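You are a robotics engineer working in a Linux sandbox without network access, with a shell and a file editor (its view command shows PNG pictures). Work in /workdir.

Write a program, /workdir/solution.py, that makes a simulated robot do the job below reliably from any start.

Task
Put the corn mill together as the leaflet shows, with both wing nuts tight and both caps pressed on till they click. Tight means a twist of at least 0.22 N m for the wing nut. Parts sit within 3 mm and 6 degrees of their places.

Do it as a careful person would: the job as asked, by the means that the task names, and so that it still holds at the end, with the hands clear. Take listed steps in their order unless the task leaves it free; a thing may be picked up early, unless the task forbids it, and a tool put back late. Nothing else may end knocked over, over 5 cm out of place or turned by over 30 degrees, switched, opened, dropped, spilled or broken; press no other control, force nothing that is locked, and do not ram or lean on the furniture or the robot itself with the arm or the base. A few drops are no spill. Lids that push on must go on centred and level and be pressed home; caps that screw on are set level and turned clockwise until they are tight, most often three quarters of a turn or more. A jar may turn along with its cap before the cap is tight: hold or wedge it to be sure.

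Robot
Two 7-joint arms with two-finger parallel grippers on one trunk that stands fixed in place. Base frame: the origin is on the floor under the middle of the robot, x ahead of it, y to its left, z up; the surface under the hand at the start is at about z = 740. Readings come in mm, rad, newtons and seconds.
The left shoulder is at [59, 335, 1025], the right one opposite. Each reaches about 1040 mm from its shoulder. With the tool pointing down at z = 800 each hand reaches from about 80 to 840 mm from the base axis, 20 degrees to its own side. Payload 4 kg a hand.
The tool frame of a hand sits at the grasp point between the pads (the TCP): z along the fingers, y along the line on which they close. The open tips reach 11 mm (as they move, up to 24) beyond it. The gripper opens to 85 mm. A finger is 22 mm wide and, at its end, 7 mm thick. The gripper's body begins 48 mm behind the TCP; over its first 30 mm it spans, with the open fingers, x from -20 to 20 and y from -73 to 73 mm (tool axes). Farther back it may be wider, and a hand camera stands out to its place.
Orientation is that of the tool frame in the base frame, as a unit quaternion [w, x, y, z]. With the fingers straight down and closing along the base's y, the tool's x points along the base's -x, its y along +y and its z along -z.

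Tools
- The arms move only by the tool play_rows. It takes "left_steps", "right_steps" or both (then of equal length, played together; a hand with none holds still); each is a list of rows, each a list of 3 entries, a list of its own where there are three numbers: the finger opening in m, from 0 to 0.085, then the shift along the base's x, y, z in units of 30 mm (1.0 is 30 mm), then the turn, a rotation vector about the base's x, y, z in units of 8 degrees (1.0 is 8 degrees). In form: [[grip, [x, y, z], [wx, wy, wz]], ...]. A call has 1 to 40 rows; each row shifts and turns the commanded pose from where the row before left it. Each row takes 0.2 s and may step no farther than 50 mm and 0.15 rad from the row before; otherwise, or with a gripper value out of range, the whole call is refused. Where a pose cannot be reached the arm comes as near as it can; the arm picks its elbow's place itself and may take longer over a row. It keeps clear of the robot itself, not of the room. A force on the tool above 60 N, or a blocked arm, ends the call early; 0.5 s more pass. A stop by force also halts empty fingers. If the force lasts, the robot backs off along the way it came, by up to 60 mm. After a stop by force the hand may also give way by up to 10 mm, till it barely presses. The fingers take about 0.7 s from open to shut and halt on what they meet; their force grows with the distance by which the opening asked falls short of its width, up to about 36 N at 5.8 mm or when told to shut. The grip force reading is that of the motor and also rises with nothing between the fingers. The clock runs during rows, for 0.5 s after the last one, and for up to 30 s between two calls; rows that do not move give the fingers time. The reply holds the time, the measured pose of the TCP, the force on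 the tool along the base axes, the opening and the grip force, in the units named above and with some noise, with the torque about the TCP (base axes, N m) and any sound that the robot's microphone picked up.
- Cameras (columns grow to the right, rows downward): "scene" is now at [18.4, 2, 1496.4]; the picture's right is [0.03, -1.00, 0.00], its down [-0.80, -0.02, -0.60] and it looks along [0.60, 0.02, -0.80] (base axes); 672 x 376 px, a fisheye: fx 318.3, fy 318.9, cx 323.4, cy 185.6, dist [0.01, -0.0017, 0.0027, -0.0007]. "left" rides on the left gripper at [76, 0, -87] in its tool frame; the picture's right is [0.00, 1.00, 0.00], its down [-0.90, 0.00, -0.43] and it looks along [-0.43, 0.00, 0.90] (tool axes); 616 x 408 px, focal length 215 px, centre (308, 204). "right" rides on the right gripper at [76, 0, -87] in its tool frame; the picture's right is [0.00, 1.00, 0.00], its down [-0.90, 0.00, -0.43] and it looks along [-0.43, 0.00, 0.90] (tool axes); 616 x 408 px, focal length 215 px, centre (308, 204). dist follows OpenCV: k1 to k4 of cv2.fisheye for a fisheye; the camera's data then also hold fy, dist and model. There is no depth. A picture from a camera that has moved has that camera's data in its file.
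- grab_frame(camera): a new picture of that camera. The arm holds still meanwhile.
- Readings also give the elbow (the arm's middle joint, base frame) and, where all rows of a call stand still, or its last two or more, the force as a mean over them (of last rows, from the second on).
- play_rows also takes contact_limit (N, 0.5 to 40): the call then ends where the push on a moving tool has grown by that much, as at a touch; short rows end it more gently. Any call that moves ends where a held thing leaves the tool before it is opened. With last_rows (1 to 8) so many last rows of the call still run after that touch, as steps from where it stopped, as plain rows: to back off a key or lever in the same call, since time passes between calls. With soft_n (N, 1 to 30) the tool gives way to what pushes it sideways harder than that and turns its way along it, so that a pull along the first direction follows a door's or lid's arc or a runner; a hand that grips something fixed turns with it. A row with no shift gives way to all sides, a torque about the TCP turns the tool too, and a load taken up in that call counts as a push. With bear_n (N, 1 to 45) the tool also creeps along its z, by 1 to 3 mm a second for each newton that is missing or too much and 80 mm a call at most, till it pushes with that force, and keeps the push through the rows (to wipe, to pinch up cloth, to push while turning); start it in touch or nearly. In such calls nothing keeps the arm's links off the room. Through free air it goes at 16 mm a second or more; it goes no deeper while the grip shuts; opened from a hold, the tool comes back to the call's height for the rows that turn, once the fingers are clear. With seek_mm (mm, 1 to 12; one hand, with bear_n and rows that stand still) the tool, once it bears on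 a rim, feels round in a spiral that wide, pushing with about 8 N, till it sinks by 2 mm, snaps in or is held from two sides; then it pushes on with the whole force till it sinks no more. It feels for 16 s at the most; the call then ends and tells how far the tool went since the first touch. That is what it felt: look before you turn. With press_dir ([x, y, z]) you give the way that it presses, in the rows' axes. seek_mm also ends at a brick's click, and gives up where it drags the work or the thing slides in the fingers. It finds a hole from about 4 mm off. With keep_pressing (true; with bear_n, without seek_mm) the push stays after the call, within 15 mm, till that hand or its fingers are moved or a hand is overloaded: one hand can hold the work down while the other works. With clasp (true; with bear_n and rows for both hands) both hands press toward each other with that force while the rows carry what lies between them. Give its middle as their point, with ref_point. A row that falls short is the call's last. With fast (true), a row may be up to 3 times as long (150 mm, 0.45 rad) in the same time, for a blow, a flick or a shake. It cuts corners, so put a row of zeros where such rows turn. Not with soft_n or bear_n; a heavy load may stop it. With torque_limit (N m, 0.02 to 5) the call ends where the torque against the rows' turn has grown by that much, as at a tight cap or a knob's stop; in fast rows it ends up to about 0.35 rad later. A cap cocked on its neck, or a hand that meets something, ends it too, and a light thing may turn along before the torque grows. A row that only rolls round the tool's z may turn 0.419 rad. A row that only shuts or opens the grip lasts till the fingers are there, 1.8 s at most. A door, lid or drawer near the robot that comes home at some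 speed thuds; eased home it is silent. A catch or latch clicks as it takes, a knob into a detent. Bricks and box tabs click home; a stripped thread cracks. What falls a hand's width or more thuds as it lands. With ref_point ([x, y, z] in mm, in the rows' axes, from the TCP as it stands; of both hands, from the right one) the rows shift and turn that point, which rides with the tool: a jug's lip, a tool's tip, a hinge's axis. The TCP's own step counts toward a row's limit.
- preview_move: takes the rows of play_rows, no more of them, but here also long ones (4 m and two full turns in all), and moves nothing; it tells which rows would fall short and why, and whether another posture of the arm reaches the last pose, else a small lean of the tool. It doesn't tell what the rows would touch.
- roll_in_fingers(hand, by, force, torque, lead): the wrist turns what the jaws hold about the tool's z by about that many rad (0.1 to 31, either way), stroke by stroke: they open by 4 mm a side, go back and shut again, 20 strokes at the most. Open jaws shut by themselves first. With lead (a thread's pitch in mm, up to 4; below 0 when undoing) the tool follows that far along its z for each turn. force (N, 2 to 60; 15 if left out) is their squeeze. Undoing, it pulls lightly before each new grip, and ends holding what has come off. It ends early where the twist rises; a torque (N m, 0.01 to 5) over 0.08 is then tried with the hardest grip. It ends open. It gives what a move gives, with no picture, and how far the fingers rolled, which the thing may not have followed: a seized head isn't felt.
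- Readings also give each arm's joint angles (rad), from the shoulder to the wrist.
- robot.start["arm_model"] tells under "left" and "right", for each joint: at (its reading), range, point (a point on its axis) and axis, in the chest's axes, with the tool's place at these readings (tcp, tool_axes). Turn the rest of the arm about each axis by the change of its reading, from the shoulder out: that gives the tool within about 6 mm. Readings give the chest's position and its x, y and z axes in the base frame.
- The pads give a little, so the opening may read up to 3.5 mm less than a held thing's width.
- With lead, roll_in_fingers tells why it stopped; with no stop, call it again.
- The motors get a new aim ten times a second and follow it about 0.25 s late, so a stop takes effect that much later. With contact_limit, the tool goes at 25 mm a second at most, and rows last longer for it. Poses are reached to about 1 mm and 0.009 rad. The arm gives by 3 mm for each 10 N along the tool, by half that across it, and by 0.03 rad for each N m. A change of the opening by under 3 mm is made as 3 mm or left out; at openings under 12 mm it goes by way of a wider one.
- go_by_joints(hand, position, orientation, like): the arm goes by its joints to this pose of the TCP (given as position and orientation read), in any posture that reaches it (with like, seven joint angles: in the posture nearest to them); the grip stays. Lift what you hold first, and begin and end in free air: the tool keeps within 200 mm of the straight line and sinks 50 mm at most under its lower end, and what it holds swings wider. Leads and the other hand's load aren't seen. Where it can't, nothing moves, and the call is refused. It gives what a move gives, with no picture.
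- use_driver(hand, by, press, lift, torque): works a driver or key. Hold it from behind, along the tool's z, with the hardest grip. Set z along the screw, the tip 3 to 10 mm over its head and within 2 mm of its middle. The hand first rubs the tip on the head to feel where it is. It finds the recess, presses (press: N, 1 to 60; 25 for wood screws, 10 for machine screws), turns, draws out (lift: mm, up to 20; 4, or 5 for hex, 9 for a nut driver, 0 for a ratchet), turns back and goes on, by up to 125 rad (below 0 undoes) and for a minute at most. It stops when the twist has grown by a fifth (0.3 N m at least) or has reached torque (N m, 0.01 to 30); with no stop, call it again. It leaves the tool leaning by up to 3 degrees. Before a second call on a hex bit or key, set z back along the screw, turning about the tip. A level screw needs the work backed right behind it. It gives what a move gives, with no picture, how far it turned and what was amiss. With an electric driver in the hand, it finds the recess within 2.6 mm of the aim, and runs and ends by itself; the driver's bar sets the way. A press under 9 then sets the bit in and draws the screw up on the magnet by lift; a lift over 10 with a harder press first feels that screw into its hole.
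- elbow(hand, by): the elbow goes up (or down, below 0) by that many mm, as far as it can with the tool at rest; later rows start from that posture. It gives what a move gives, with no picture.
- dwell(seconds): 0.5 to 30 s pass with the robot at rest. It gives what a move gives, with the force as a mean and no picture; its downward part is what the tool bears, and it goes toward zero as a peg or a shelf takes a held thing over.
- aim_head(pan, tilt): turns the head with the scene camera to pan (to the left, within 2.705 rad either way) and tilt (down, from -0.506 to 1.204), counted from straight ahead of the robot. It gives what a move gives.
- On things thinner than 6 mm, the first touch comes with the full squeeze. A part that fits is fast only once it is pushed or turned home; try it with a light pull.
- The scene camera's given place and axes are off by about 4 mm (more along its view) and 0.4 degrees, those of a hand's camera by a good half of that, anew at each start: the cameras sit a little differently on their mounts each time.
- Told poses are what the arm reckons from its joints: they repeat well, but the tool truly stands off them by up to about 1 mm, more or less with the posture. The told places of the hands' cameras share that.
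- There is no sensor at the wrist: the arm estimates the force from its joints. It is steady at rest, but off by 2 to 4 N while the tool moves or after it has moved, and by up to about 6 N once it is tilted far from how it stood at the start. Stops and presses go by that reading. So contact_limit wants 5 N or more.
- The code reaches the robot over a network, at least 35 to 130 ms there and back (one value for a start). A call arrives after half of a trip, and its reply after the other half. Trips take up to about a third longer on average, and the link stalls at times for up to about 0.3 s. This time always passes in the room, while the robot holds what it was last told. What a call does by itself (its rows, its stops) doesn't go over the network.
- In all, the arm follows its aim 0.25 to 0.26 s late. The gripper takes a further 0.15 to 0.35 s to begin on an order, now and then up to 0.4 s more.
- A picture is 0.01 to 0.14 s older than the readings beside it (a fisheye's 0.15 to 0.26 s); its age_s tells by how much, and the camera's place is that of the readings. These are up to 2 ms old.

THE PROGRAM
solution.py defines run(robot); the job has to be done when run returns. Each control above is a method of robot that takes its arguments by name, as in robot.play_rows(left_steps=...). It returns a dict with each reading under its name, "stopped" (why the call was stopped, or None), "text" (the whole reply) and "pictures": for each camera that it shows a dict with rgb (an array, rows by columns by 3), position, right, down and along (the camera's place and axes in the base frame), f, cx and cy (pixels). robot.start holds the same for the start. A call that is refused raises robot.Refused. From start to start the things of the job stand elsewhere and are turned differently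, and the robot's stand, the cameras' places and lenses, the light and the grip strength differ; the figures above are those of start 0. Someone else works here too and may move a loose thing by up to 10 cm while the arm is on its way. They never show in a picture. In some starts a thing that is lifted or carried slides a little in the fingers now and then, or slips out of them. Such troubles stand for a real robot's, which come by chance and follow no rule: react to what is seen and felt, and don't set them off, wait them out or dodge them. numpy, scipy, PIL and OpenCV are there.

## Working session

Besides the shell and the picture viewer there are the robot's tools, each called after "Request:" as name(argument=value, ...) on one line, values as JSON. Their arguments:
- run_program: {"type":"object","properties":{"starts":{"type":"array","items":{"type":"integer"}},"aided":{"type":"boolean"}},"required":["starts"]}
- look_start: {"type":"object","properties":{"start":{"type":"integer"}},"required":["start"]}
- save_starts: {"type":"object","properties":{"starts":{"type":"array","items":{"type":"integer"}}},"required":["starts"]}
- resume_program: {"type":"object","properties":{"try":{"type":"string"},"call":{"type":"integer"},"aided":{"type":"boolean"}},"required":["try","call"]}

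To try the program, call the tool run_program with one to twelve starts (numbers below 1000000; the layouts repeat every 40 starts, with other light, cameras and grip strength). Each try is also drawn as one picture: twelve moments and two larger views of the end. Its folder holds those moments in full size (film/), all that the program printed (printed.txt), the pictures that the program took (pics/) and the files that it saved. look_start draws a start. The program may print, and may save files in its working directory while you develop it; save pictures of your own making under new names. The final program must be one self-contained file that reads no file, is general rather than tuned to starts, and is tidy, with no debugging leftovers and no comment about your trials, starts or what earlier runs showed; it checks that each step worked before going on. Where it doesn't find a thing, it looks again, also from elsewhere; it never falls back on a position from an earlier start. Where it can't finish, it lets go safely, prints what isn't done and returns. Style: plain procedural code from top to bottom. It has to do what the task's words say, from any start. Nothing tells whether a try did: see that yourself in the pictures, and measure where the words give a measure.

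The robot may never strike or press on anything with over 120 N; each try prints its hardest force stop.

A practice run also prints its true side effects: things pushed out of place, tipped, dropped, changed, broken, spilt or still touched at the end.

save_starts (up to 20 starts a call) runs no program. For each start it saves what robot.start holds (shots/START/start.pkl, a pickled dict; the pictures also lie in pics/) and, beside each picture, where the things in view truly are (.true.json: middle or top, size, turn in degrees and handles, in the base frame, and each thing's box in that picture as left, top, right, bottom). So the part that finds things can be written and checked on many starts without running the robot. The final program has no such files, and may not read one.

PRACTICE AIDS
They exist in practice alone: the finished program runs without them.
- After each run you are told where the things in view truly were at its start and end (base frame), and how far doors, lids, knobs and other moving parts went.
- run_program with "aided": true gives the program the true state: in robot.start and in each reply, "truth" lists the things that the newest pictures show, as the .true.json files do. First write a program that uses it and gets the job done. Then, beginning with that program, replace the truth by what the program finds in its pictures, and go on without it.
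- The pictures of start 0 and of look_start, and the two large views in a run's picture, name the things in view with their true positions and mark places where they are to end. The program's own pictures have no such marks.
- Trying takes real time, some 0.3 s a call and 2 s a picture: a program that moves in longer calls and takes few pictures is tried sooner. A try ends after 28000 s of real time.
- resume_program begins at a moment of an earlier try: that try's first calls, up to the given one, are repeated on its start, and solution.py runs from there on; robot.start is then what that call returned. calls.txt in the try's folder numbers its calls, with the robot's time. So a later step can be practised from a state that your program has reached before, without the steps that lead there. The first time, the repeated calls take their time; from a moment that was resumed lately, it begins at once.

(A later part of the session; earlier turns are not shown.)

```bash
cd /workdir/dev; cat src/60_pick.py
```

```text
# ---------------------------------------------------------------- choosing a grasp

LEANS = (0, 10, -10, 20, -20, 30, -30, 38, -38)
STEEP_LEANS = (*LEANS, 25, 45, -45, -52, -59, -65)

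# width: between the pads; low: of the finger tips over the part's foot; rim: how far from
# the axis a wall is gripped; yaws: the ways of gripping it, against its own yaw; skew:
# how far off these the pads still meet its hub; swing: how far it may have to be turned
# either way till its square fits; along: how far from its foot a fallen part is gripped,
# with low counted from what it lies on; give: how much closer the pads may come; x: where
# on a long part.
Hold = collections.namedtuple('Hold', 'width low rim yaws skew swing along leans give x',
                              defaults=(0, tuple(range(0, 360, 15)), 0, 0, 0, LEANS, 2.5, 0))
HOLDS = {
    'pan': Hold(3.2, 12, rim=74.5),
    'bed stone': Hold(26, 25.5, swing=50),
    'bush': Hold(22, 13),
    'spindle': Hold(6.9, 113.5, yaws=(0, 90, 180, 270)),
    'runner stone': Hold(55, 25.5, yaws=tuple(range(0, 360, 6)), swing=12),
    'worm': Hold(22, 8),
    'hopper': Hold(4.5, 45, rim=50.5),
    'tube': Hold(18, 96),
    'bridge': Hold(32, 0, yaws=(0, 180)),
    'washer': Hold(16, -5, yaws=(0, 180), leans=LEANS[:5]),
    'wing nut': Hold(16.8, 2, yaws=(0, 180), skew=18),
    'crank': Hold(22, 5, yaws=(0, 180), skew=14, swing=10),
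    'black cap': Hold(20.8, 3),
    'grip': Hold(24, 20),
    'blue cap': Hold(14.4, 3),
}
WING_TIPS = [Hold(37, 6, yaws=(90, 270)), Hold(37, 11.2, yaws=(90, 270), leans=LEANS[:3])]
SELF_RIGHTING = ('wing nut', *CAPS)
FLAT_WASHER = Hold(16, -1, leans=(-12, 13), give=4)
LEANING_WASHER = Hold(16, 0.3, yaws=(90, 270), along=0.8, leans=LEANS[:5])
COUNTERWEIGHT = Hold(31.5, 2.5, yaws=(90, 270), along=37, leans=(25, 30, 38, 45, -45, -52, -59), x=WEIGHT_X)
FALLEN_GRIPS = {'wing nut': (37, 16), 'bush': (22, 17), 'worm': (22, 18), 'grip': (24, 28), 'tube': (18, 104),
                'spindle': (9.8, 62), 'crank': (22, -1), 'black cap': (20.8, 13), 'blue cap': (14.4, 12)}
# These only serve to lay a part out in the open.
SPARE_GRIPS, SPARE_LEANS = {'tube': (61, 25), 'spindle': (100, 81, 45, 9)}, (0, 10, -10, 20, -20, -30, -38)

# yaw: against the part's own; side: picks a bowl's wall, or an edge of the pads; gap: on the way in.
Grasp = collections.namedtuple('Grasp', 'hand hold yaw lean side gap')


def is_raised(kind, frame):
    """If it is a washer that lies on a rail, where the finger tips can reach under it."""
    return kind == 'washer' and abs(lowest(kind, frame) - MAT - LOOKS[kind].raised) < 3.5


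def holds_of(kind, frame):
    """The holds that suit a part as it rests, the best first."""
    if kind == 'crank' and abs(frame[2, 2]) < 0.8:
        return [COUNTERWEIGHT]
    if is_lying(frame) and kind in FALLEN_GRIPS:
        width, along = FALLEN_GRIPS[kind]
        across = Hold(width, 1, yaws=(90, 270), along=along, leans=STEEP_LEANS)
        if kind in SLENDER:
            return [across, *(across._replace(along=along, leans=SPARE_LEANS) for along in SPARE_GRIPS[kind])]
        by_ends = Hold(HEIGHTS[kind], 1, yaws=(0, 180), along=HEIGHTS[kind] / 2, give=9 if kind == 'wing nut' else 2.5)
        return [across, by_ends] if kind in SMALL and abs(frame[2, 2]) < 0.5 else [across]
    if kind == 'washer' and not is_raised(kind, frame):
        return [FLAT_WASHER if frame[2, 2] > 0.96 else LEANING_WASHER]
    return [HOLDS[kind], *WING_TIPS] if kind == 'wing nut' else [HOLDS[kind]]


def sides_of(kind, hold, lean):
    """A bowl is gripped by either wall, a small part also near an edge of the pads."""
    if hold.rim:
        return 1, -1
    if hold in (FLAT_WASHER, LEANING_WASHER):
        return (0, 1.2, -1.2) if hold.along else (1.1 * np.sign(lean),)
    if kind not in (*SMALL, 'tube') or abs(lean) > 20:
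        return 0,
    return (0, 1, -1, 1.6, -1.6) if hold.along else (0, 1, -1)


def floor_of(kind, frame, hold):
    return lowest(kind, frame) if hold.along else frame[2, 3]


def hover_of(kind, frame, hold):
    """How far over its grasp the hand is clear of the part."""
    high = np.ptp(apply(frame, HULLS[kind])[:, 2]) if hold.along else HEIGHTS[kind]
    return min(high - hold.low + 14, hold.width + 20 if kind in SLENDER and hold.along else 58)


def grasp_pose(kind, frame, grasp, back=0.0):
    """The tool's pose for gripping a part that rests at frame, or that far back on its way in."""
    hold, yaw, lean = grasp.hold, heading_of(frame) + grasp.yaw, np.radians(grasp.lean)
    height = hold.low + 6 * np.cos(lean) + 11 * abs(np.sin(lean))
    if hold.along:
        x, y, z = apply(frame, [hold.x, 0, hold.along])
        pads = pose(x, y, max(lowest(kind, frame) + height, z - 4), yaw)
    else:
        ahead, _, upward = apply(pose(yaw=-yaw), frame[:3, 2])
        pads = pose(*apply(frame, height * UP), yaw, np.degrees(np.arctan2(ahead, upward)))
    aside = [0, grasp.side * hold.rim, back] if hold.rim else [6 * grasp.side or 3.6 * np.sign(lean), 0, 0]
    tool = pads @ tool_pose(aside, 0, grasp.lean) @ pose(z=6 - tip_reach(hold.width))
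    return tool if hold.rim else shifted(tool, back * UP)


def grasps_of(job, thing):
    """All ways to grip a part, each with a cost of its own, the cheapest first."""
    kind, frame, ways = thing['kind'], thing['pose'], []
    own, (x, y, upward) = heading_of(frame), frame[:3, 2]
    usual = np.degrees(np.arctan2(y, x)) if upward < 0.995 else yaw_of(job['mat']) + 90
    for rank, hold in enumerate(holds_of(kind, frame)):
        first = 0 if LOOKS[kind].period or hold.along or is_lying(frame) else usual - own
        for hand, yaw, skew in itertools.product(SIDES, hold.yaws, {-hold.skew, 0, hold.skew}):
            yaw += first + skew
            cost = 3 * rank + 0.4 * (hand != job['at work']) + abs(skew) / 10
            cost += 0 if hold.along else 10 * abs(frame[:3, 2] @ pose(yaw=own + yaw)[:3, 1])
            cost += sum(3 * (abs(wrap(own + yaw - missed, period)) < 40)
                        for missed in thing['misses'] for period in (180, 360))
            for lean, margin in itertools.product(hold.leans, (20, 8)):
                more = (lean / 22) ** 2 + 20 / margin + 3 * (kind == 'spindle' and lean < 0)
                ways += [(cost + more + 2 * abs(side), Grasp(hand, hold, yaw, lean, side, hold.width + margin))
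                         for side in sides_of(kind, hold, lean)]
    return sorted(ways)


def leaflet_cloud(job):
    """Points on the slope behind the mat where the leaflet may lean."""
    along, high = np.mgrid[-400:400:20, 0:280:20].reshape(2, -1)
    return apply(job['mat'], np.c_[along, 125 + 0.55 * high, high])


def surroundings(job, thing, place, level):
    """The points of the mat and of the other things that are near a place and over a level.

    A leaning spindle counts as upright, since a part that is threaded on it draws it so.
    """
    things = [(kind, pose(*frame[:3, 3], yaw_of(frame)) if kind == 'spindle' and not is_lying(frame) else frame)
              for kind, frame in known_things(job, thing)]
    cloud = np.vstack([apply(job['mat'], MAT_CLOUD), *(apply(frame, HULLS[kind]) for kind, frame in things)])
    return cloud[(cloud[:, 2] > level) & (length(cloud[:, :2] - place[:2]) < 340)]


def pose_cost(job, hand, tool, lift, gaps, cloud):
    """How awkward it is to come straight down to a pose from lift above it; inf if impossible."""
    arm = job['arms'][hand]
    if hand_depths(tool, gaps[0])[2:].min() < MAT + 4 or not -67 < lean_of(tool) < 47:
        return np.inf
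    cost = max(strain(arm, tool), strain(arm, shifted(tool, lift * UP)))
    if cost == np.inf:
        return cost
    room = min(clearance(cloud, shifted(tool, up * UP), gap) for gap in gaps for up in (0, 25, 60))
    if room < 0.5:
        return np.inf
    return cost + 12 / room + max(0, 20 - clearance(leaflet_cloud(job), tool, max(gaps))) / 6


def spins_of(kind, key):
    """The turns that a key allows (any, if it is 0), with their costs: the crank would have to be swung back."""
    return {spin: 10 + abs(wrap(spin)) / 30 if kind == 'crank' and spin else 0 for spin in range(0, 360, key or 15)}


def seat_cost(job, hand, hold, tool, seat, lift, cloud):
    """Like pose_cost, with room to turn the part to and fro on its seat."""
    tools = [turned(tool, turn * UP, seat[:3, 3]) for turn in {-hold.swing, 0, hold.swing}]
    return max(pose_cost(job, hand, tool, lift, [hold.width, hold.width + 12], cloud) for tool in tools)


def cheapest(plans):
    return min(plans, key=lambda plan: plan[0])


def plan_grasp(job, thing, seat, spins, lift):
    """The cost, grasp and end pose of the easiest way to bring a part down from lift over seat, at one of the spins."""
    kind, frame = thing['kind'], thing['pose']
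    hold = holds_of(kind, frame)[0]
    here, there = (surroundings(job, thing, place[:3, 3], floor_of(kind, place, hold) + max(hold.low - 1, 1)
                                - 5 * is_raised(kind, place)) for place in (frame, seat))
    if kind == 'crank':
        x, _, z = HULLS[kind].T
        here = np.vstack([here, apply(frame, HULLS[kind][(z > 25 * (not hold.x)) & (abs(x - hold.x) > 17)])])
    ends = [(turned(seat, spin * UP, middle_of(kind, seat)), cost) for spin, cost in spins.items()]
    best, placing = (np.inf, None, None), {}
    for picking, grasp in grasps_of(job, thing):
        if picking >= best[0]:
            break
        hand, tool = grasp.hand, grasp_pose(kind, frame, grasp)
        hover = hover_of(kind, frame, grasp.hold) if grasp.hold.along else 60
        picking += pose_cost(job, hand, tool, hover, [grasp.hold.width, grasp.gap], here)
        for end, cost in ends if picking < best[0] else []:
            final = end @ inverse(frame) @ tool
            floor = lowest(kind, end) - 6 * is_raised(kind, end)
            if grasp.hold.along and grasp.side and hand_depths(final, grasp.hold.width)[0] < floor:
                continue
            name = (hand, grasp.hold, grasp.side, round(yaw_of(final) / 3), round(lean_of(final) / 2))
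            if name not in placing:
                placing[name] = seat_cost(job, hand, grasp.hold, final, end, lift, there)
            cost += picking + placing[name] + abs(wrap(yaw_of(final) - yaw_of(tool))) / 900
            if cost < best[0]:
                best = (cost, grasp, end)
    note('   plan', kind, best[0], best[1] and best[1]._replace(hold=best[1].hold.width), best[2])  # DBG
    return best


# ---------------------------------------------------------------- picking a part

def sight(job, thing, views):
    """Measures a loose part anew, with two views also how it rests; tells if it is still there."""
    kind, known = thing['kind'], known_things(job, thing)
    lying = is_lying(thing['pose'])
    fit = fit_near(views, kind, thing['pose'], (-4, 0, 4) if LOOKS[kind].period or lying else (0,), known)
    if len(views) > 1:
        fits = [fit_askew(views, kind, fit, known)]
        if lying or fits[0][0] < SURE:
            rolls = (0, *ROLLS.get(kind, ()))
            score, frame = fit_resting(views, kind, middle_of(kind, fit[1]), known, job['mat'], rolls)
            fits.append((score - 0.1, frame))
        fit = best_fit(fits)
    matches = [match([view], kind, fit[1], known) for view in views]
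    note('   sight', kind, [view['n'] for view in views], round(fit[0], 2), np.array(matches), fit[1], (fit[1] - thing['pose'])[:3, 3])  # DBG
    if fit[0] < (FAIR if len(views) > 1 else 0.7 * FAIR) or matches[-1] < 0.3 * matches[0]:
        return thing['confirmed']
    thing['pose'] = fit[1]
    return True


def side_look(job, hand, tool, gap, offsets):
    """A free pose higher up than the given one, and to its side by one of the offsets."""
    arm, cloud = job['arms'][hand], obstacles(job)
    tools = [within_reach(arm, shifted(tool, up * UP + offset * tool[:3, 1]))
             for up in (60, 100, 140, 180) for offset in offsets]
    costs = [min(strain(arm, trial), 50) + trial[2, 3] / 30
             + max(0, 25 - clearance(cloud, trial, gap, job['loads'][hand])) ** 2 / 5 for trial in tools]
    return tools[np.argmin(costs)]


def is_holding(job, hand, hold):
    return hold.width - hold.give < gap_now(job, hand) < hold.width + 3


def approach(job, thing, grasp, hover):
    """Brings the hand over a part, looking at it on the way; tells if it rests as was planned for."""
    kind, hand, planned, views = thing['kind'], grasp.hand, thing['pose'], []
    offset = 75 + HEIGHTS[kind] / 2 * (not is_lying(planned))
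    for _ in range(2):
        tool = grasp_pose(kind, thing['pose'], grasp, hover)
        goal = tool if views else side_look(job, hand, tool, grasp.gap, (offset, -offset))
        if not travel(job, hand, goal, grasp.gap) and (views or not travel(job, hand, tool, grasp.gap)):
            thing['misses'].append(yaw_of(tool))
            return False
        views.append(photograph(job, hand))
        if not sight(job, thing, views):
            seek_again(job, thing)
            return False
        if length(turn_between(planned, thing['pose'])) > 12:
            return False
    return length(middle_of(kind, thing['pose']) - middle_of(kind, planned)) < 6


def gripped_pose(job, thing, view):
    """Where a part is once the pads have shut on it and set it square."""
    kind, frame, tool = thing['kind'], thing['pose'], view['tool']
    axis, closing = frame[:3, 2], tool[:3, 1]
    endwise = (axis @ closing) * closing
    square = np.degrees(np.cross(axis, unit(max(endwise, axis - endwise, key=length))))
    frame = turned(frame, square, apply(tool, [0, 0, 18]))
    frame = refine_resting([view], kind, frame, known_things(job, thing), 1.7)
    if kind == 'spindle':
        frame = turned(frame, wrap(yaw_of(tool) - heading_of(frame), 90) * UP, apply(frame, 121 * UP))
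    return frame


def take_load(job, hand, thing, hold, frame):
    thing.update({'hold': hold, 'held': inverse(tool_now(job, hand)) @ frame, 'taken from': frame, 'slid': 0.0})
    job['loads'][hand] = thing


def nip(job, thing, grasp):
    """Lifts a flat washer by the pads' low corners, which a full squeeze would drive over it; tells if it came."""
    kind, hand, known = thing['kind'], grasp.hand, known_things(job, thing)
    for _ in range(4):
        set_grip(job, hand, 24)
        for gap in (24, 18.2, 14.5):
            bear(job, hand, 9, still_rows(gap, 6), keep_pressing=True)
        tool = tool_now(job, hand)
        nipped = shifted(thing['pose'], -(inverse(tool) @ thing['pose'])[1, 3] * tool[:3, 1])
        rise(job, hand, 12, 3)
        rise(job, hand, 25)
        view = photograph(job, hand)
        held = refine_resting([view], kind, view['tool'] @ inverse(tool) @ nipped, known, 1.7)
        score, left = fit_near([view], kind, nipped, (0,), known)
        note('   nip', view['n'], likeness([view], kind, held, known), score, left, job['reply'][hand + '_gripper_force'])  # DBG
        if likeness([view], kind, held, known) > score:
            take_load(job, hand, thing, grasp.hold, held)
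            thing['taken from'] = nipped
            return True
        set_grip(job, hand, grasp.gap)
        if score < FAIR or length((left - thing['pose'])[:3, 3]) > 5:
            break
        thing['pose'] = left
        descend(job, hand, grasp_pose(kind, left, grasp))
    thing['misses'].append(yaw_of(tool))
    rise(job, hand, 25)
    if len(thing['misses']) % 2 == 0:
        seek_again(job, thing)
    return False


def pick(job, thing, grasp):
    """Takes a part; tells if it has it, or if that has to be tried again."""
    kind, hand, hold = thing['kind'], grasp.hand, grasp.hold
    use_hand(job, hand)
    hover = hover_of(kind, thing['pose'], hold)
    if not approach(job, thing, grasp, hover):
        return False
    tool = grasp_pose(kind, thing['pose'], grasp)
    move(job, hand, grasp_pose(kind, thing['pose'], grasp, hover))
    if descend(job, hand, tool):
        rise(job, hand, 1.5)
    thing['confirmed'] = False
    if length((tool_now(job, hand) - tool)[:3, 3]) < 4.5:
        if hold == FLAT_WASHER:
            return nip(job, thing, grasp)
        set_grip(job, hand, 0.0)
    if not is_holding(job, hand, hold):
        note('   missed', kind, gap_now(job, hand), tool_now(job, hand)[:3, 3] - tool[:3, 3], photograph(job, hand)['n'])  # DBG
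        thing['misses'].append(yaw_of(tool))
        set_grip(job, hand, max(grasp.gap, gap_now(job, hand)))
        rise(job, hand, hover)
        if len(thing['misses']) % 2 == 0:
            seek_again(job, thing)
        return False
    view = photograph(job, hand)
    frame = gripped_pose(job, thing, view)
    note('   gripped', kind, view['n'], gap_now(job, hand), 'moved', (frame - thing['pose'])[:3, 3], 'held', (inverse(view['tool']) @ frame)[:3, 3], round(match([view], kind, frame), 2))  # DBG
    take_load(job, hand, thing, hold, frame)
    rise(job, hand, 40, 8)
    if not is_holding(job, hand, hold):
        lose_load(job, hand)
    return True


def let_go(job, hand, back):
    """Opens the fingers a little and draws the hand straight up by back."""
    thing, job['loads'][hand] = job['loads'][hand], None
    set_grip(job, hand, thing['hold'].width + 12)
    rise(job, hand, back)


def set_down(job, hand, goal):
    """Sets the held part down at a pose on the mat."""
    thing = job['loads'][hand]
    if not travel(job, hand, shifted(goal @ inverse(thing['held']), 40 * UP)):
        raise Trouble(f"the {thing['kind']} cannot be set down")
    follow_load(job, hand, photograph(job, hand))
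    descend(job, hand, shifted(goal @ inverse(thing['held']), -(1.5 + thing['slid']) * UP))
    if thing['kind'] not in SMALL and thing['pose'][2, 3] > goal[2, 3] + 3:
        bear(job, hand, 8, seek_mm=4)
    let_go(job, hand, 50)
    thing['pose'] = goal


def free_spots(job, kind):
    """Four places on the mat with room for a part, far from other things and near the mill; rails for a washer."""
    if kind == 'washer':
        rails = [apply(job['mat'], [x, y, high]) for x, y, _, _, high in RAILS[::-1]]
        return [place for place in rails if not loose_near(job, place, 5)]
    reach, foot = (45, 0) if kind in ('crank', 'bridge') else (RADII[kind], RADII[kind])
    clouds = [(obstacles(job)[::3], reach), (apply(job['mat'], MAT_CLOUD)[::3], foot)]
    known, costs = known_things(job), {}
    for x, y in itertools.product(range(-400, 401, 20), range(-180, 61, 20)):
        place = apply(job['mat'], [x, y, 0])
        room = min((length((cloud - place)[:, :2]) - 0.4 * (cloud[:, 2] - MAT)).min() - own for cloud, own in clouds)
        room = min(room, length(place - job['base']['pose'][:3, 3]) - RADII['pan'] - reach - 20)
        if room > 8 + min(HEIGHTS[kind] / 3, 20) and not is_taken(place, known):
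            costs[tuple(place)] = np.hypot(x, y + 120) / 15 - min(room, 30 + HEIGHTS[kind] / 3)
    spots = []
    for place in map(np.array, sorted(costs, key=costs.get)):
        if all(length(place - spot) > 110 for spot in spots):
            spots.append(place)
    return spots[:4]


def better_rests(kind, frame):
    """The rolls, best first, at which a part can be put down, each with its key for spins."""
    if kind != 'spindle':
        yield 0, 0
    if is_lying(frame) and kind != 'washer':
        if kind in SELF_RIGHTING:
            yield 25, 0
        yield 90, 180
        yield roll_of(frame), 180


def plan_turning(job, thing, goal, spins, lift):
    """Like plan_grasp; a part on its head can be tipped toward any side, a lying one with two like ends either way."""
    kind, frame, plans = thing['kind'], thing['pose'], []
    on_head = frame[2, 2] < -0.95 and goal[2, 2] < 0.5 and not LOOKS[kind].period
    frames = [frame @ pose(yaw=turn) for turn in range(0, 360, 30 if on_head else 360)]
    if kind in TWO_ENDED and frame[2, 2] < 0.2:
        frames.append(flipped(kind, frame))
    for thing['pose'] in frames:
        plans.append((*plan_grasp(job, thing, goal, spins, lift), thing['pose']))
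    *plan, thing['pose'] = cheapest(plans)
    return plan


def free_spins(job, thing, goal, key):
    """Like spins_of, for a part that is put down at goal and has to keep clear of the others."""
    kind, cloud = thing['kind'], surroundings(job, thing, goal[:3, 3], lowest(thing['kind'], goal) + 1)
    ends = {spin: turned(goal, spin * UP, middle_of(kind, goal)) for spin in spins_of(kind, key)}
    return {spin: 0 for spin, end in ends.items() if part_distance(kind, apply(inverse(end), cloud)).min() > 7}


def lay_out(job, thing):
    """Stands a part in the open, or lays it so that it can be stood up next; tells if there is a way to."""
    kind = thing['kind']
    for (roll, key), spot in itertools.product(better_rests(kind, thing['pose']), free_spots(job, kind)):
        goal = resting(kind, spot, spot[2], roll)
        _, grasp, goal = plan_turning(job, thing, goal, free_spins(job, thing, goal, key), 50)
        if grasp:
            if pick(job, thing, grasp):
                set_down(job, grasp.hand, goal)
                thing['misses'] = []
                if not is_lying(goal):
                    thing['pose'] = pose(*spot, heading_of(goal))
            return True
    return False


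def loose_near(job, place, reach):
    """The loose parts that come within reach of a place, the nearest first."""
    loose = [thing for thing in job['things'] if not thing['fitted'] and thing['pose'] is not None]
    depths = [depth_within(place, thing['kind'], thing['pose']) for thing in loose]
    return [loose[i] for i in np.argsort(depths)[::-1] if depths[i] > -reach]


def plan_shove(job, thing, far):
    """The cost, hand, first pose and way for pushing a part that far with the shut finger tips."""
    kind, frame, plans = thing['kind'], thing['pose'], [(np.inf, None, None, None)]
    middle, hull = middle_of(kind, frame), apply(frame, HULLS[kind])
    cloud = surroundings(job, thing, middle, lowest(kind, frame) + 1)
    for heading in range(0, 360, 15):
        way = pose(yaw=heading)[:3, 0]
        rooms = [part_distance(kind, apply(inverse(frame), cloud - gone * way)).min(initial=30)
                 for gone in np.linspace(0, far, 6)]
        if min(rooms) < min(rooms[0], 0) - 1 or apply(inverse(job['mat']), middle + far * way)[1] < -195:
            continue
        for hand, yaw, lean in itertools.product(SIDES, range(0, 360, 90), (0, 25, -25)):
            tool = tool_pose(middle + (((hull - middle) @ way).min() - 15) * way, heading + yaw, lean) @ pose(z=-24)
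            tool = shifted(tool, (lowest(kind, frame) + min(HEIGHTS[kind] / 5, 4) - hand_depths(tool, 0)[0]) * UP)
            cost = (pose_cost(job, hand, tool, 40, [0], np.vstack([cloud, hull]))
                    + pose_cost(job, hand, shifted(tool, far * way), 40, [0], cloud))
            plans.append((cost + abs(lean) / 20 - rooms[-1] / 3, hand, tool, way))
    return cheapest(plans)


def shove(job, thing):
    """Pushes a part that the fingers cannot get round toward the open."""
    _, hand, tool, way = plan_shove(job, thing, 45)
    note('   shove', thing['kind'], _, hand, tool, way)  # DBG
    if hand:
        use_hand(job, hand)
        if travel(job, hand, shifted(tool, 40 * UP), 0.0):
            if not descend(job, hand, tool):
                move(job, hand, shifted(tool, 50 * way), 5, contact_limit=12)
            rise(job, hand, 40)


def rearrange(job, thing):
    """Makes a part easier to take by laying it out, or else one of its neighbours."""
    others = [other for other in loose_near(job, middle_of(thing['kind'], thing['pose']), 110) if other is not thing]
    if not any(lay_out(job, mover) for mover in [thing, *others]):
        shove(job, thing)
        lose_sight(thing)
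        raise Trouble(f"no hand can bring the {thing['kind']} to its place")


def clear_round_mill(job):
    """Lays out the parts that stand where the pan is to go, or too near for the fingers."""
    for _ in range(5):
        middle = job['base']['pose'][:3, 3]
        near = [thing for thing in loose_near(job, middle, RADII['pan'] + 18) if thing['kind'] in SMALL]
        if not any(lay_out(job, thing) for thing in near + loose_near(job, middle, RADII['pan'] + 5)):
            return
```

```bash
cd /workdir/dev; cat src/35_stray.py src/55_seek.py src/90_job.py; cat t_main.py dbg.py t_drop.py
```

```text
# ---------------------------------------------------------------- finding a part that rests on other things

GRID, MARGIN = 3.0, 40
TWO_ENDED = ('tube', 'worm', 'grip', 'washer', 'bridge')
STEEPEST = {'pan': 45, 'bed stone': 50, 'runner stone': 50, 'hopper': 100, 'spindle': 120, 'washer': 30,
            'tube': 90, 'worm': 90, 'grip': 90}


def flipped(kind, frame):
    return frame @ pose(z=HEIGHTS[kind], pitch=180)


def squared(kind, frame):
    """A pose that looks the same, with a two-ended part the right way up and a round part's x level."""
    if kind in TWO_ENDED and frame[2, 2] < -0.1:
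        frame = flipped(kind, frame)
    if not LOOKS[kind].period or kind == 'spindle' and is_lying(frame):
        frame = frame @ pose(yaw=np.degrees(np.arctan2(-frame[2, 0], frame[2, 1])))
    return frame


def without_known(view, known):
    """A copy of a view in which the edges of known things count for nothing."""
    field = edge_directions(contrast_image(np.float32(view['rgb']) / 4096))
    for thing in known:
        edges = visible_edges(view, *thing, [other for other in known if other is not thing])
        spacing, onward = max(RADII[thing[0]] / 36, 1.5), np.c_[edges[:, 3:], 0 * edges[:, 3:]]
        edges = np.vstack([edges + along * onward for along in np.arange(-spacing, spacing, 0.7)])
        pixels, across = edge_pixels(view, edges, thing[1])
        doubled = np.c_[across[:, 0] ** 2 - across[:, 1] ** 2, 2 * across[:, 0] * across[:, 1]]
        for aside in np.arange(-2, 2.1, 0.67):
            x, y = np.clip(np.rint(pixels + aside * across), 0, np.array(field.shape[1::-1]) - 1).astype(int).T
            field[y, x] *= ((unit(field[y, x]) * doubled).sum(1) < 0.5)[:, None]
    return dict(view, fields={blur: packed(cv2.GaussianBlur(field, (0, 0), blur)) for blur in (0.5, 1.2)})


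def relief(points, corner, size):
    """The height of the highest point in each cell of a square grid."""
    cells = np.floor((points[:, :2] - corner) / GRID).astype(int)
    inside = ((cells >= 0) & (cells < size)).all(1)
    heights = np.full((size, size), -np.inf, np.float32)
    np.maximum.at(heights, tuple(cells[inside].T), np.float32(points[inside, 2]))
    return heights


def attitudes(kind, level):
    """The turns about its middle, level ones or tilted ones, at which to look for a part."""
    step = min(np.degrees(8 / max(RADII[kind], HEIGHTS[kind] / 2)), 24)
    rolls, pitches = (0, *{**ROLLS, 'crank': (90, 180, 270), 'bridge': (90,)}.get(kind, ())), (0,)
    if not level and kind in ('crank', 'bridge'):
        pitches = (8, -8, 17, -17, 27, -27)
    elif not level:
        rolls = np.arange(STEEPEST.get(kind, 160), 0, -step)
        pitches = (0, 35, -35) if kind == 'wing nut' else (0,)
    for roll, pitch in itertools.product(rolls, pitches):
        share = 1 if kind in ('crank', 'bridge', 'wing nut') else abs(np.sin(np.radians(roll)))
        for yaw in np.linspace(0, 360, int(360 * share / step) + 1, endpoint=False):
            yield pose(yaw=yaw, pitch=pitch) @ turned(pose(z=-HEIGHTS[kind] / 2), [roll, 0, 0], np.zeros(3))


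def resting_shifts(kind, attitude, ground, corner):
    """The shifts that set a part on the ground, a relief, with its weight between the points that bear it."""
    points = apply(attitude, body_points(kind))
    reach = int(abs(points[:, :2]).max() / GRID) + 1
    under = relief(points * [1, 1, -1], -(reach + 0.5) * GRID, 2 * reach + 1)
    x, y = np.nonzero(under > -np.inf)
    x, y = x[::len(x) // 500 + 1], y[::len(x) // 500 + 1]
    size = len(ground) - 2 * MARGIN
    heights = np.lib.stride_tricks.sliding_window_view(ground, (size, size))[x + MARGIN - reach, y + MARGIN - reach]
    heights = heights.reshape(len(x), -1) + under[x, y, None]
    levels = heights.max(0)
    ways = np.array([pose(yaw=yaw)[:2, 0] for yaw in heading_of(attitude) + np.arange(0, 360, 45)])
    beyond = ways @ ((np.c_[x, y] - reach) * GRID - points[:, :2].mean(0)).T > -GRID
    steady = (np.float32(beyond) @ np.float32(heights > levels - 4.5)).all(0)
    cells = np.mgrid[:size, :size].reshape(2, -1).T
    return np.c_[corner + (cells + MARGIN + 0.5) * GRID, levels][steady]


def rough_fits(views, kind, place, ground, corner, level):
    """For each attitude, the score and pose of the best place on the ground."""
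    for attitude in attitudes(kind, level):
        shifts = resting_shifts(kind, attitude, ground, corner) - place
        frame, weights = shifted(attitude, place), np.ones(len(shifts))
        if LOOKS[kind].colour and len(shifts):
            points = apply(frame, body_points(kind)[::len(body_points(kind)) // 12]) + shifts[:, None]
            shares = [sample(colour_map(view, LOOKS[kind].colour), project(view, points)) for view in views]
            weights = 0.3 + np.mean(shares, (0, 2))
            best = np.argsort(-weights)[:300]
            shifts, weights = shifts[best], weights[best]
        if len(shifts):
            edges = [visible_edges(view, kind, frame) for view in views]
            edges = [shown[::len(shown) // 70 + 1] for shown in edges]
            scores = weights * sum(edge_scores(view, shown, frame, shifts, 1.2) for view, shown in zip(views, edges))
            yield scores.max() / max(sum(map(len, edges)), 12), shifted(frame, shifts[scores.argmax()])


def fit_freely(views, bare, kind, frame, known):
    """The best fit near frame at any height and tilt; bare are the views without the known things' edges."""
    slack = [4, 4, 4, 8, 8, 8 * bool(LOOKS[kind].period)]
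    frame = refine(views, kind, frame, slack, known, frame @ pose(z=HEIGHTS[kind] / 2), (4, 4, 3, 3, 2, 2, 1.5))
    return likeness(views + bare, kind, frame, known), squared(kind, frame)


def find_astray(views, bare, kind, place, span, scene):
    """Fits of a part within span of place that may rest on the things of the scene or lean on them."""
    half, fits = int(span / GRID) + MARGIN, []
    corner = place[:2] - half * GRID
    ground = relief(np.vstack([apply(frame, body_points(name)) for name, frame in scene]), corner, 2 * half)
    ground = np.maximum(ground + 2, TABLE + 1)
    for level in (True, False):
        rough = rough_fits(bare, kind, np.r_[place[:2], MAT + 40], ground, corner, level)
        for _, frame in sorted(rough, key=lambda fit: -fit[0])[:8]:
            fits.append(fit_freely(views, bare, kind, frame, scene[2:]))
        if fits and best_fit(fits)[0] > SURE:
            break
    return fits


def fit_on_guide(views, bare, kind, seat, known):
    """The fit of a part that has come down its guide, to its seat or nearly."""
    turns = range(0, LOOKS[kind].period or 1, 5) if kind != 'bridge' else (0,)
    frame = search(bare, kind, seat, 4, 2, turns, known, range(0, 25, 2))
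    frame = refine(views, kind, frame, [2, 2, 1, 0, 0, 3 * bool(LOOKS[kind].period)], known)
    score, askew = fit_freely(views, bare, kind, frame, known)
    return best_fit([(likeness(views + bare, kind, frame, known), frame), (score - 0.1, askew)])


# ---------------------------------------------------------------- looking for a lost part

def views_of(job, place, distance):
    """Views of a place from above and from three sides."""
    hands = sorted(SIDES, reverse=bool(place[1] < job['base']['pose'][1, 3]))
    views = []
    for hand, yaws in itertools.product(hands, ((180, 150, 210), (90, 60, 30), (270, 240, 0))):
        if hand == hands[0] or len(views) < 2:
            views += look_at(job, hand, place, distance, yaws) or look_at(job, hand, place, distance + 110, yaws)
    return views


def scene_of(job, *but):
    return [('mat', job['mat']), ('fixtures', job['mat']), *known_things(job, *but)]


def with_strays(job, thing, views, place, span, fits):
    """The fits of a part on the mat, together with those on its guide and on other things."""
    kind, seat, scene = thing['kind'], thing['seat'], scene_of(job)
    bare = [without_known(view, scene) for view in views]
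    if seat is not None and length(seat[:2, 3] - place[:2]) < span:
        fits = [*fits, fit_on_guide(views, bare, kind, seat, scene[2:])]
        note('      on guide', *fits[-1])  # DBG
    if not fits or best_fit(fits)[0] < SURE:
        fits = fits + [(score - 0.1, frame) for score, frame in find_astray(views, bare, kind, place, span, scene)]
    return fits


def look_closer(job, thing, fit):
    """A part's fit anew, by views from close by."""
    kind, place, known = thing['kind'], middle_of(thing['kind'], fit[1]), known_things(job)
    views = views_of(job, place, 160 + RADII[kind] + HEIGHTS[kind] / 2)
    if len(views) < 2:
        return min(fit[0], FAIR), fit[1]
    fit = fit_resting(views, kind, np.r_[place[:2], MAT], known, job['mat'], (0, *ROLLS.get(kind, ())))
    fits = [] if is_taken(middle_of(kind, fit[1]), known) else [fit]
    fits = with_strays(job, thing, views, place, 15 + max(RADII[kind], HEIGHTS[kind]) / 2, fits)
    note('      closer', [view['n'] for view in views], *fit, *best_fit([(0.0, fit[1]), *fits]))  # DBG
    return best_fit([(0.0, fit[1]), *fits])


def seek_again(job, thing):
    """Looks for a part that is not where it was: round that place, then all over the mat."""
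    kind, last, fits, tried = thing['kind'], thing['pose'], [], []
    if last is not None:
        lose_sight(thing)
    places = [apply(job['mat'], [x, y, 0]) for x in (380, 190, 0, -190, -380) for y in (-150, 40)]
    if thing['last place'] is not None:
        near = np.r_[thing['last place'][:2], MAT]
        places = [near, *sorted(places, key=lambda place: length(place - near))]
    for count, place in enumerate(places):
        views, guesses = views_of(job, place, 270 + HEIGHTS[kind]), []
        if views:
            guesses = find_parts(views, kind, 1, around(place, 175), known_things(job), job['mat'], ROLLS.get(kind))
            guesses = distinct_fits(kind, with_strays(job, thing, views, place, 135, guesses), 2)
        note('   seek', kind, place, [view['n'] for view in views], *guesses)  # DBG
        for score, frame in guesses:
            if score > max([FAIR - 0.1] + [fit[0] - 0.15 for fit in fits]) and not is_taken(middle_of(kind, frame), tried):
                score, frame = look_closer(job, thing, (score, frame))
                missed = last is not None and is_taken(middle_of(kind, frame), [(kind, last)])
                fits.append((score - 0.05 * len(thing['misses']) * missed, frame))
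                tried.append((kind, frame))
        if fits and best_fit(fits)[0] > SURE - 0.1 - 0.02 * count:
            break
    if not fits or best_fit(fits)[0] < FAIR - 0.1:
        raise Trouble(f'the {kind} is not to be found')
    thing['pose'], thing['confirmed'] = best_fit(fits)[1], True
    if last is None or length(middle_of(kind, thing['pose']) - middle_of(kind, last)) > 4:
        thing['misses'] = []


# ---------------------------------------------------------------- the job

MOST_MISHAPS = 5


def plan_fitting(job, thing, step):
    """The cost and grasp for bringing a part to its seat; most fallen parts have to be laid out first."""
    lying, flat = is_lying(thing['pose']), not is_raised(step.kind, thing['pose'])
    if lying and step.kind in (*SMALL, 'crank') or flat and step.kind == 'washer':
        return np.inf, None
    seat, lift = seat_pose(job, step, step.seat), hover_height(job, step) - step.seat
    return plan_turning(job, thing, seat, spins_of(step.kind, step.key), lift)[:2]


def fetch(job, step):
    """Picks up a loose part for the step; tells which and with which hand, or with None if it has fallen home."""
    loose = [thing for thing in things_of(job, step.kind) if not thing['fitted']]
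    for _ in range(14):
        for thing in loose:
            thing['seat'] = seat_pose(job, step, step.seat)
            unseen = all(other['pose'] is None for other in loose)
            if thing['pose'] is None and (unseen or thing['last place'] is not None):
                seek_again(job, thing)
            if has_fallen_home(thing):
                return thing, None
        plans = [(*plan_fitting(job, thing, step), thing) for thing in loose if thing['pose'] is not None]
        _, grasp, thing = cheapest([plan for plan in plans if plan[2]['last place'] is not None] or plans)
        if grasp is None:
            flat = holds_of(step.kind, thing['pose']) == [FLAT_WASHER] and abs(thing['pose'][2, 3] - MAT) < 3
            if not (flat and raise_washer(job, thing)):
                rearrange(job, thing)
        elif pick(job, thing, grasp):
            return thing, grasp.hand
    raise Trouble(f'the {step.kind} could not be picked up')


def put_back(job, hand):
    """Sets the held part down: a small one in the open, else where it was taken from."""
    thing = job['loads'][hand]
    kind, goals = thing['kind'], [thing['taken from']]
    if kind in SMALL and not is_lying(goals[0]):
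        goals = [pose(*spot, yaw) for spot in free_spots(job, kind) for yaw in range(0, 360, 30)] or goals
    costs = [seat_cost(job, hand, thing['hold'], goal @ inverse(thing['held']), goal, 40,
                       surroundings(job, thing, goal[:3, 3], MAT + 1)) for goal in goals]
    set_down(job, hand, goals[np.argmin(costs)] if min(costs) < np.inf else thing['taken from'])


def empty_hands(job):
    for hand in SIDES:
        if job['loads'][hand]:
            put_back(job, hand)


def place_part(job, step):
    """Brings the step's part to its seat."""
    if step.kind == 'pan':
        clear_round_mill(job)
    elif step.kind == CAPS[0]:
        job['sounds'] = []
    elif step.on == 'crank':
        find_crank(job)
    elif on_loose_spindle(job, step):
        find_lean(job)
    thing, hand = fetch(job, step)
    checkpoint(job, step)  # DBG
    if hand:
        slide_on(job, hand, step)
        leave_on_seat(job, hand, step)
    else:
        count_as_fitted(job, step, thing)
    job['placed'].append(thing)


def check_last_part(job):
    """After a mishap in fastening a part, sees whether it is still on its seat."""
    thing = job['placed'][-1]
    kind, scene = thing['kind'], scene_of(job, thing)
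    views = views_of(job, middle_of(kind, thing['pose']), 180)
    bare = [without_known(view, scene) for view in views]
    note('   last part', [view['n'] for view in views], *fit_on_guide(views, bare, kind, shifted(thing['pose'], -8 * UP), scene[2:]))  # DBG
    if views and fit_on_guide(views, bare, kind, shifted(thing['pose'], -8 * UP), scene[2:])[0] < FAIR - 0.1:
        lose_sight(job['placed'].pop())


def do_step(job):
    """Does the next step, or what is left of it."""
    step = STEPS[job['done']]
    empty_hands(job)
    checkpoint(job, step)  # DBG
    if len(job['placed']) > job['done'] and step.kind != 'crank':
        check_last_part(job)
    if len(job['placed']) == job['done']:
        place_part(job, step)
    if step.kind == 'wing nut':
        screw_down(job, job['placed'][-1])
    elif step.kind in CAPS:
        snap_on(job, job['placed'][-1])
    if step.kind in ('crank', 'blue cap'):
        swing_crank(job)
    job['done'] += 1


def assemble(job):
    """Goes through the steps, with new tries after a mishap."""
    mishaps = collections.Counter()
    while job['done'] < len(STEPS):
        try:
            do_step(job)
        except Trouble as trouble:
            note('TROUBLE', trouble, photograph(job, job['at work'])['n'])  # DBG
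            mishaps[job['done']] += 1
            if mishaps[job['done']] > MOST_MISHAPS:
                raise
            print(f'Trying again: {trouble}.')


def clear_hands(job):
    """Sets down what is still held and takes both hands away from the work."""
    try:
        empty_hands(job)
        for hand in SIDES:
            if job['arms'][hand]['rest'] is not None:
                park(job, hand)
    except (Trouble, job['robot'].Refused) as trouble:
        print(f'The hands are not clear: {trouble}.')


def run(robot):
    job = new_job(robot)
    try:
        survey(job)
        assemble(job)
        print('The mill is together, both wing nuts are tight and both caps have clicked.')
    except (Trouble, robot.Refused) as trouble:
        print(f"Stopped: {trouble}. Not done: {', '.join(step.kind for step in STEPS[job['done']:])}.")
    clear_hands(job)
def restore(job):
    import base64
    if STATE:
        state, first, DBG['calls'], DBG['n'] = pickle.loads(base64.b64decode(STATE)); job.update(state)
        for t in job['things']:
            if 'hold' in t: t['hold'] = Hold(*t['hold'])
    else:
        survey(job)


def run(robot):
    import traceback
    robot = spy(robot); job = new_job(robot)
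    try:
        restore(job)
        rest = STEPS[LAST + 1:]; del STEPS[LAST + 1:]
        assemble(job)
        if rest: checkpoint(job, rest[0])
        else:
            look_at(job, 'right', job['base']['pose'][:3, 3] + 170 * UP, 230, (180, 150), (55, 50, 45, 40))
            clear_hands(job)
            print('END')
    except Exception:
        note(traceback.format_exc()); print(traceback.format_exc()[-100:])


np.set_printoptions(precision=2, suppress=True, linewidth=200, legacy='1.25')
DBG = {'n': 0, 'calls': 0, 'last': {}, 't': 0}
KNOWN = ('t:', 'left_', 'right_', 'chest', 'head pan', 'left joints', 'right joints', 'stops so far', 'hardest press')


import copyreg
copyreg.pickle(Hold, lambda hold: (tuple, (list(hold),)))


def tilt_of(frame):
    return np.degrees(np.arccos(np.clip(frame[2, 2], -1, 1)))


def note(*a):
    def f(x):
        if isinstance(x, np.ndarray) and x.shape == (4, 4):
            return '<%.1f %.1f %.1f yaw %.1f tilt %.1f>' % (*x[:3, 3], heading_of(x), tilt_of(x))
        if isinstance(x, (float, np.floating)):
            return '%.4g' % x
        if isinstance(x, tuple):
            return '(' + ' '.join(map(f, x)) + ')'
        return ' '.join(str(x).split()) if isinstance(x, np.ndarray) else str(x)
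    with open('log.txt', 'a') as o:
        o.write(' '.join(map(f, a)) + '\n')


def spy(robot):
    class Spy:
        start = robot.start
        Refused = robot.Refused
        def __getattr__(self, name):
            def call(**k):
                r = getattr(robot, name)(**k)
                DBG['calls'] += 1
                DBG['last'] = r
                DBG['t'] = r.get('t', DBG['t'])
                return r
            return call
    return Spy()


def trace(job, control, arguments):
    r = job['reply']
    hand = arguments.get('hand') or ('left' if 'left_steps' in arguments or arguments.get('camera') == 'left' else 'right')
    options = {k: v for k, v in arguments.items() if not k.endswith('_steps') and k not in ('hand', 'camera', 'by')}
    with open('arm.txt', 'a') as o:
        o.write('%d %s %s %s %s\n' % (DBG['calls'], control, hand, ' '.join(map(str, r[hand + '_joint angles'])), ' '.join('%.0f' % v for v in (r[hand + '_elbow'] if job['mat'] is None else apply(inverse(job['mat']), r[hand + '_elbow'])))))
    extra = [l for l in r['text'].split('\n') if l and not l.startswith(KNOWN) and (control != 'grab_frame' or 'heard' in l)]
    if options or extra or r['stopped']:
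        note('    #%d' % DBG['calls'], r['t'], hand[0], ' '.join('%s=%s' % (k[:4], v) for k, v in options.items() if k not in ('press_dir', 'ref_point')), np.array(r[hand + '_position']), 'yaw %.1f' % yaw_of(tool_now(job, hand)), 'F', np.array(r[hand + '_force']), 'Tz', r[hand + '_torque'][2], 'gap', r[hand + '_finger_gap'], '|', ' / '.join(extra)[:300])


def keep(job, hand, picture, view):
    DBG['n'] += 1
    view['n'] = DBG['n']
    p = dict(picture, rgb=cv2.imencode('.png', picture['rgb'])[1])
    pickle.dump(dict(picture=p, hand=hand, tool=view['tool'], gap=view['gap'], mount=job['mounts'].get(hand, np.eye(4)), truth=DBG['last'].get('truth'), call=DBG['calls'],
                     things=[dict(t) for t in job['things']]), open('v%03d.pkl' % DBG['n'], 'wb'))


def checkpoint(job, step):
    i = job['done']
    tag = '%d%s' % (i, 'h' if any(job['loads'].values()) else '')
    DBG[tag] = DBG.get(tag, 0) + 1
    note('== step', tag, step.kind, 'call', DBG['calls'], 't', DBG['t'])
    pickle.dump(({k: v for k, v in job.items() if k not in ('robot', 'reply')}, i, DBG['calls'], DBG['n']), open('ck%s%s.pkl' % (tag, '_%d' % DBG[tag] if DBG[tag] > 1 else ''), 'wb'))
import time, traceback
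DROP = {'at': None, 't0': None, 'cpu': 0}
plain_ask, plain_seek = ask, seek_again
TRUE_NAMES = {'pan': 'masa pan', 'bed stone': 'furrowed bed stone', 'bush': 'bronze bush', 'spindle': 'steel spindle', 'worm': 'feed worm', 'hopper': 'corn hopper', 'tube': 'spacer tube', 'bridge': 'bridge bar', 'crank': 'crank arm', 'grip': 'wooden crank grip', 'black cap': 'black spindle cap', 'blue cap': 'blue grip cap'}


def ask(job, control, **a):
    hand = 'left' if 'left_steps' in a else 'right'
    if control == 'play_rows' and job['loads'][hand] and DROP['at'] is not None:
        now = DBG['t'] + time.process_time() - DROP['cpu']
        DROP['t0'] = DROP['t0'] or now
        rows, k = a[hand + '_steps'], max(int((DROP['t0'] + DROP['at'] - now) / 0.2), 0)
        if k < len(rows):
            thing = job['loads'][hand]
            wide = min(thing['hold'].width + 14, 85) / 1000
            plain_ask(job, control, **{hand + '_steps': rows[:k] + [[wide, r[1], r[2]] for r in rows[k:k + 3]] + still_rows(wide * 1000, 2)})
            note('DROP', thing['kind'], round(DROP['at'], 1), middle_of(thing['kind'], inverse(job['base']['pose']) @ tool_now(job, hand) @ thing['held']), 'view', DBG['n'])
            DROP.update(at=None, t0=None)
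            job['reply']['stopped'] = 'the held thing left the tool'
            return job['reply']
    reply = plain_ask(job, control, **a)
    DROP['cpu'] = time.process_time()
    if control == 'grab_frame':
        DROP.setdefault('truth', []).extend(reply.get('truth') or [])
    return reply


def true_state(job, thing):
    kind = thing['kind']
    twins = [middle_of(kind, t['pose']) for t in things_of(job, kind) if t is not thing and t['pose'] is not None]
    for t in DROP.get('truth', [])[::-1]:
        if t['name'] == TRUE_NAMES.get(kind, kind) and all(length(np.array(t['centre']) - p) > 9 for p in twins):
            return t


def seek_again(job, thing):
    kind, first = thing['kind'], DBG['n']
    DROP.update(truth=[])
    try:
        plain_seek(job, thing)
    finally:
        t = true_state(job, thing)
        f = thing['pose']
        if not t:
            note('RESULT', kind, 'unseen', f is not None and (middle_of(kind, inverse(job['base']['pose']) @ f).round(), round(tilt_of(f))), 'views', DBG['n'] - first)
        else:
            c = np.array(t['centre'])
            tilts = [t['tilt']] + [180 - t['tilt']] * (kind in TWO_ENDED)
            word = 'MISSED' if f is None else 'good' if length(true_middle(kind, f) - c) < 4 and min(abs(tilt_of(f) - np.array(tilts))) < 12 else 'WRONG'
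            note('RESULT', kind, word, apply(inverse(job['base']['pose']), c).round(), 'tilt', t['tilt'], 'views', DBG['n'] - first)


def true_middle(kind, frame):
    return apply(frame, (HULLS[kind].max(0) + HULLS[kind].min(0)) / 2)


def virtual_step(job, step):
    step = step._replace(on='base', x=step.x if step.on == 'base' else 0, seat=max(step.seat, 100), mouth=max(step.mouth, 100))
    loose = [t for t in things_of(job, step.kind) if not t['fitted'] and t['pose'] is not None and not t.get('used')]
    if not loose:
        return
    thing = loose[0]; thing['used'] = True
    for _ in range(7):
        try:
            if thing['pose'] is None:
                seek_again(job, thing)
            _, grasp = plan_fitting(job, thing, step)
            if grasp is None:
                rearrange(job, thing)
            elif pick(job, thing, grasp):
                hand = grasp.hand
                travel(job, hand, tool_for(job, hand, step, easiest_spin(job, hand, step), hover_height(job, step)))
                if DROP['at'] is not None:
                    DROP['at'] = 0.01; set_grip(job, hand, 0.0)
                follow_load(job, hand, photograph(job, hand))
                t = true_state(job, thing)
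                note('VIRTUAL OK', step.kind, t and ((np.array(t['centre']) - true_middle(step.kind, thing['pose'])).round(1), t['tilt']))
                return
        except Trouble as trouble:
            note('TROUBLE', trouble)
            checkpoint(job, step)
            if 'slipped' not in str(trouble):
                return


def run(robot):
    robot = spy(robot); job = new_job(robot)
    rng = np.random.default_rng(int(abs(sum(robot.start['left_position'])) * 10) + SEED)
    survey(job)
    real = REAL
    for i, step in enumerate(STEPS):
        DROP.update(at=rng.uniform(*WHEN) if rng.random() < CHANCE.get(step.kind, CHANCE[None]) else None, t0=None)
        try:
            if real:
                for tries in range(4):
                    try:
                        do_step(job); break
                    except Trouble as trouble:
                        note('TROUBLE', trouble, photograph(job, job['at work'])['n'])
                        if tries > 1 and 'slipped' not in str(trouble) or 'found' in str(trouble): break
                if job['done'] == i:
                    note('GIVE UP', i); real = False
            elif DROP['at']:
                note('== step', i, step.kind, 'virtual call', DBG['calls'])
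                job['done'] = i
                virtual_step(job, step)
        except Exception:
            note(traceback.format_exc()); real = False
        DROP['at'] = None
        try:
            empty_hands(job)
        except Exception:
            note(traceback.format_exc())
            for hand in SIDES:
                if job['loads'][hand]: let_go(job, hand, 50)
    print('END', real)
SEED, REAL, WHEN = 3, True, (2, 6.5)
CHANCE = {None: 0.12, 'washer': 0.6, 'spindle': 0.3, 'crank': 0.6, 'wing nut': 0.25, 'black cap': 0.3, 'blue cap': 0.3, 'grip': 0.3}
```

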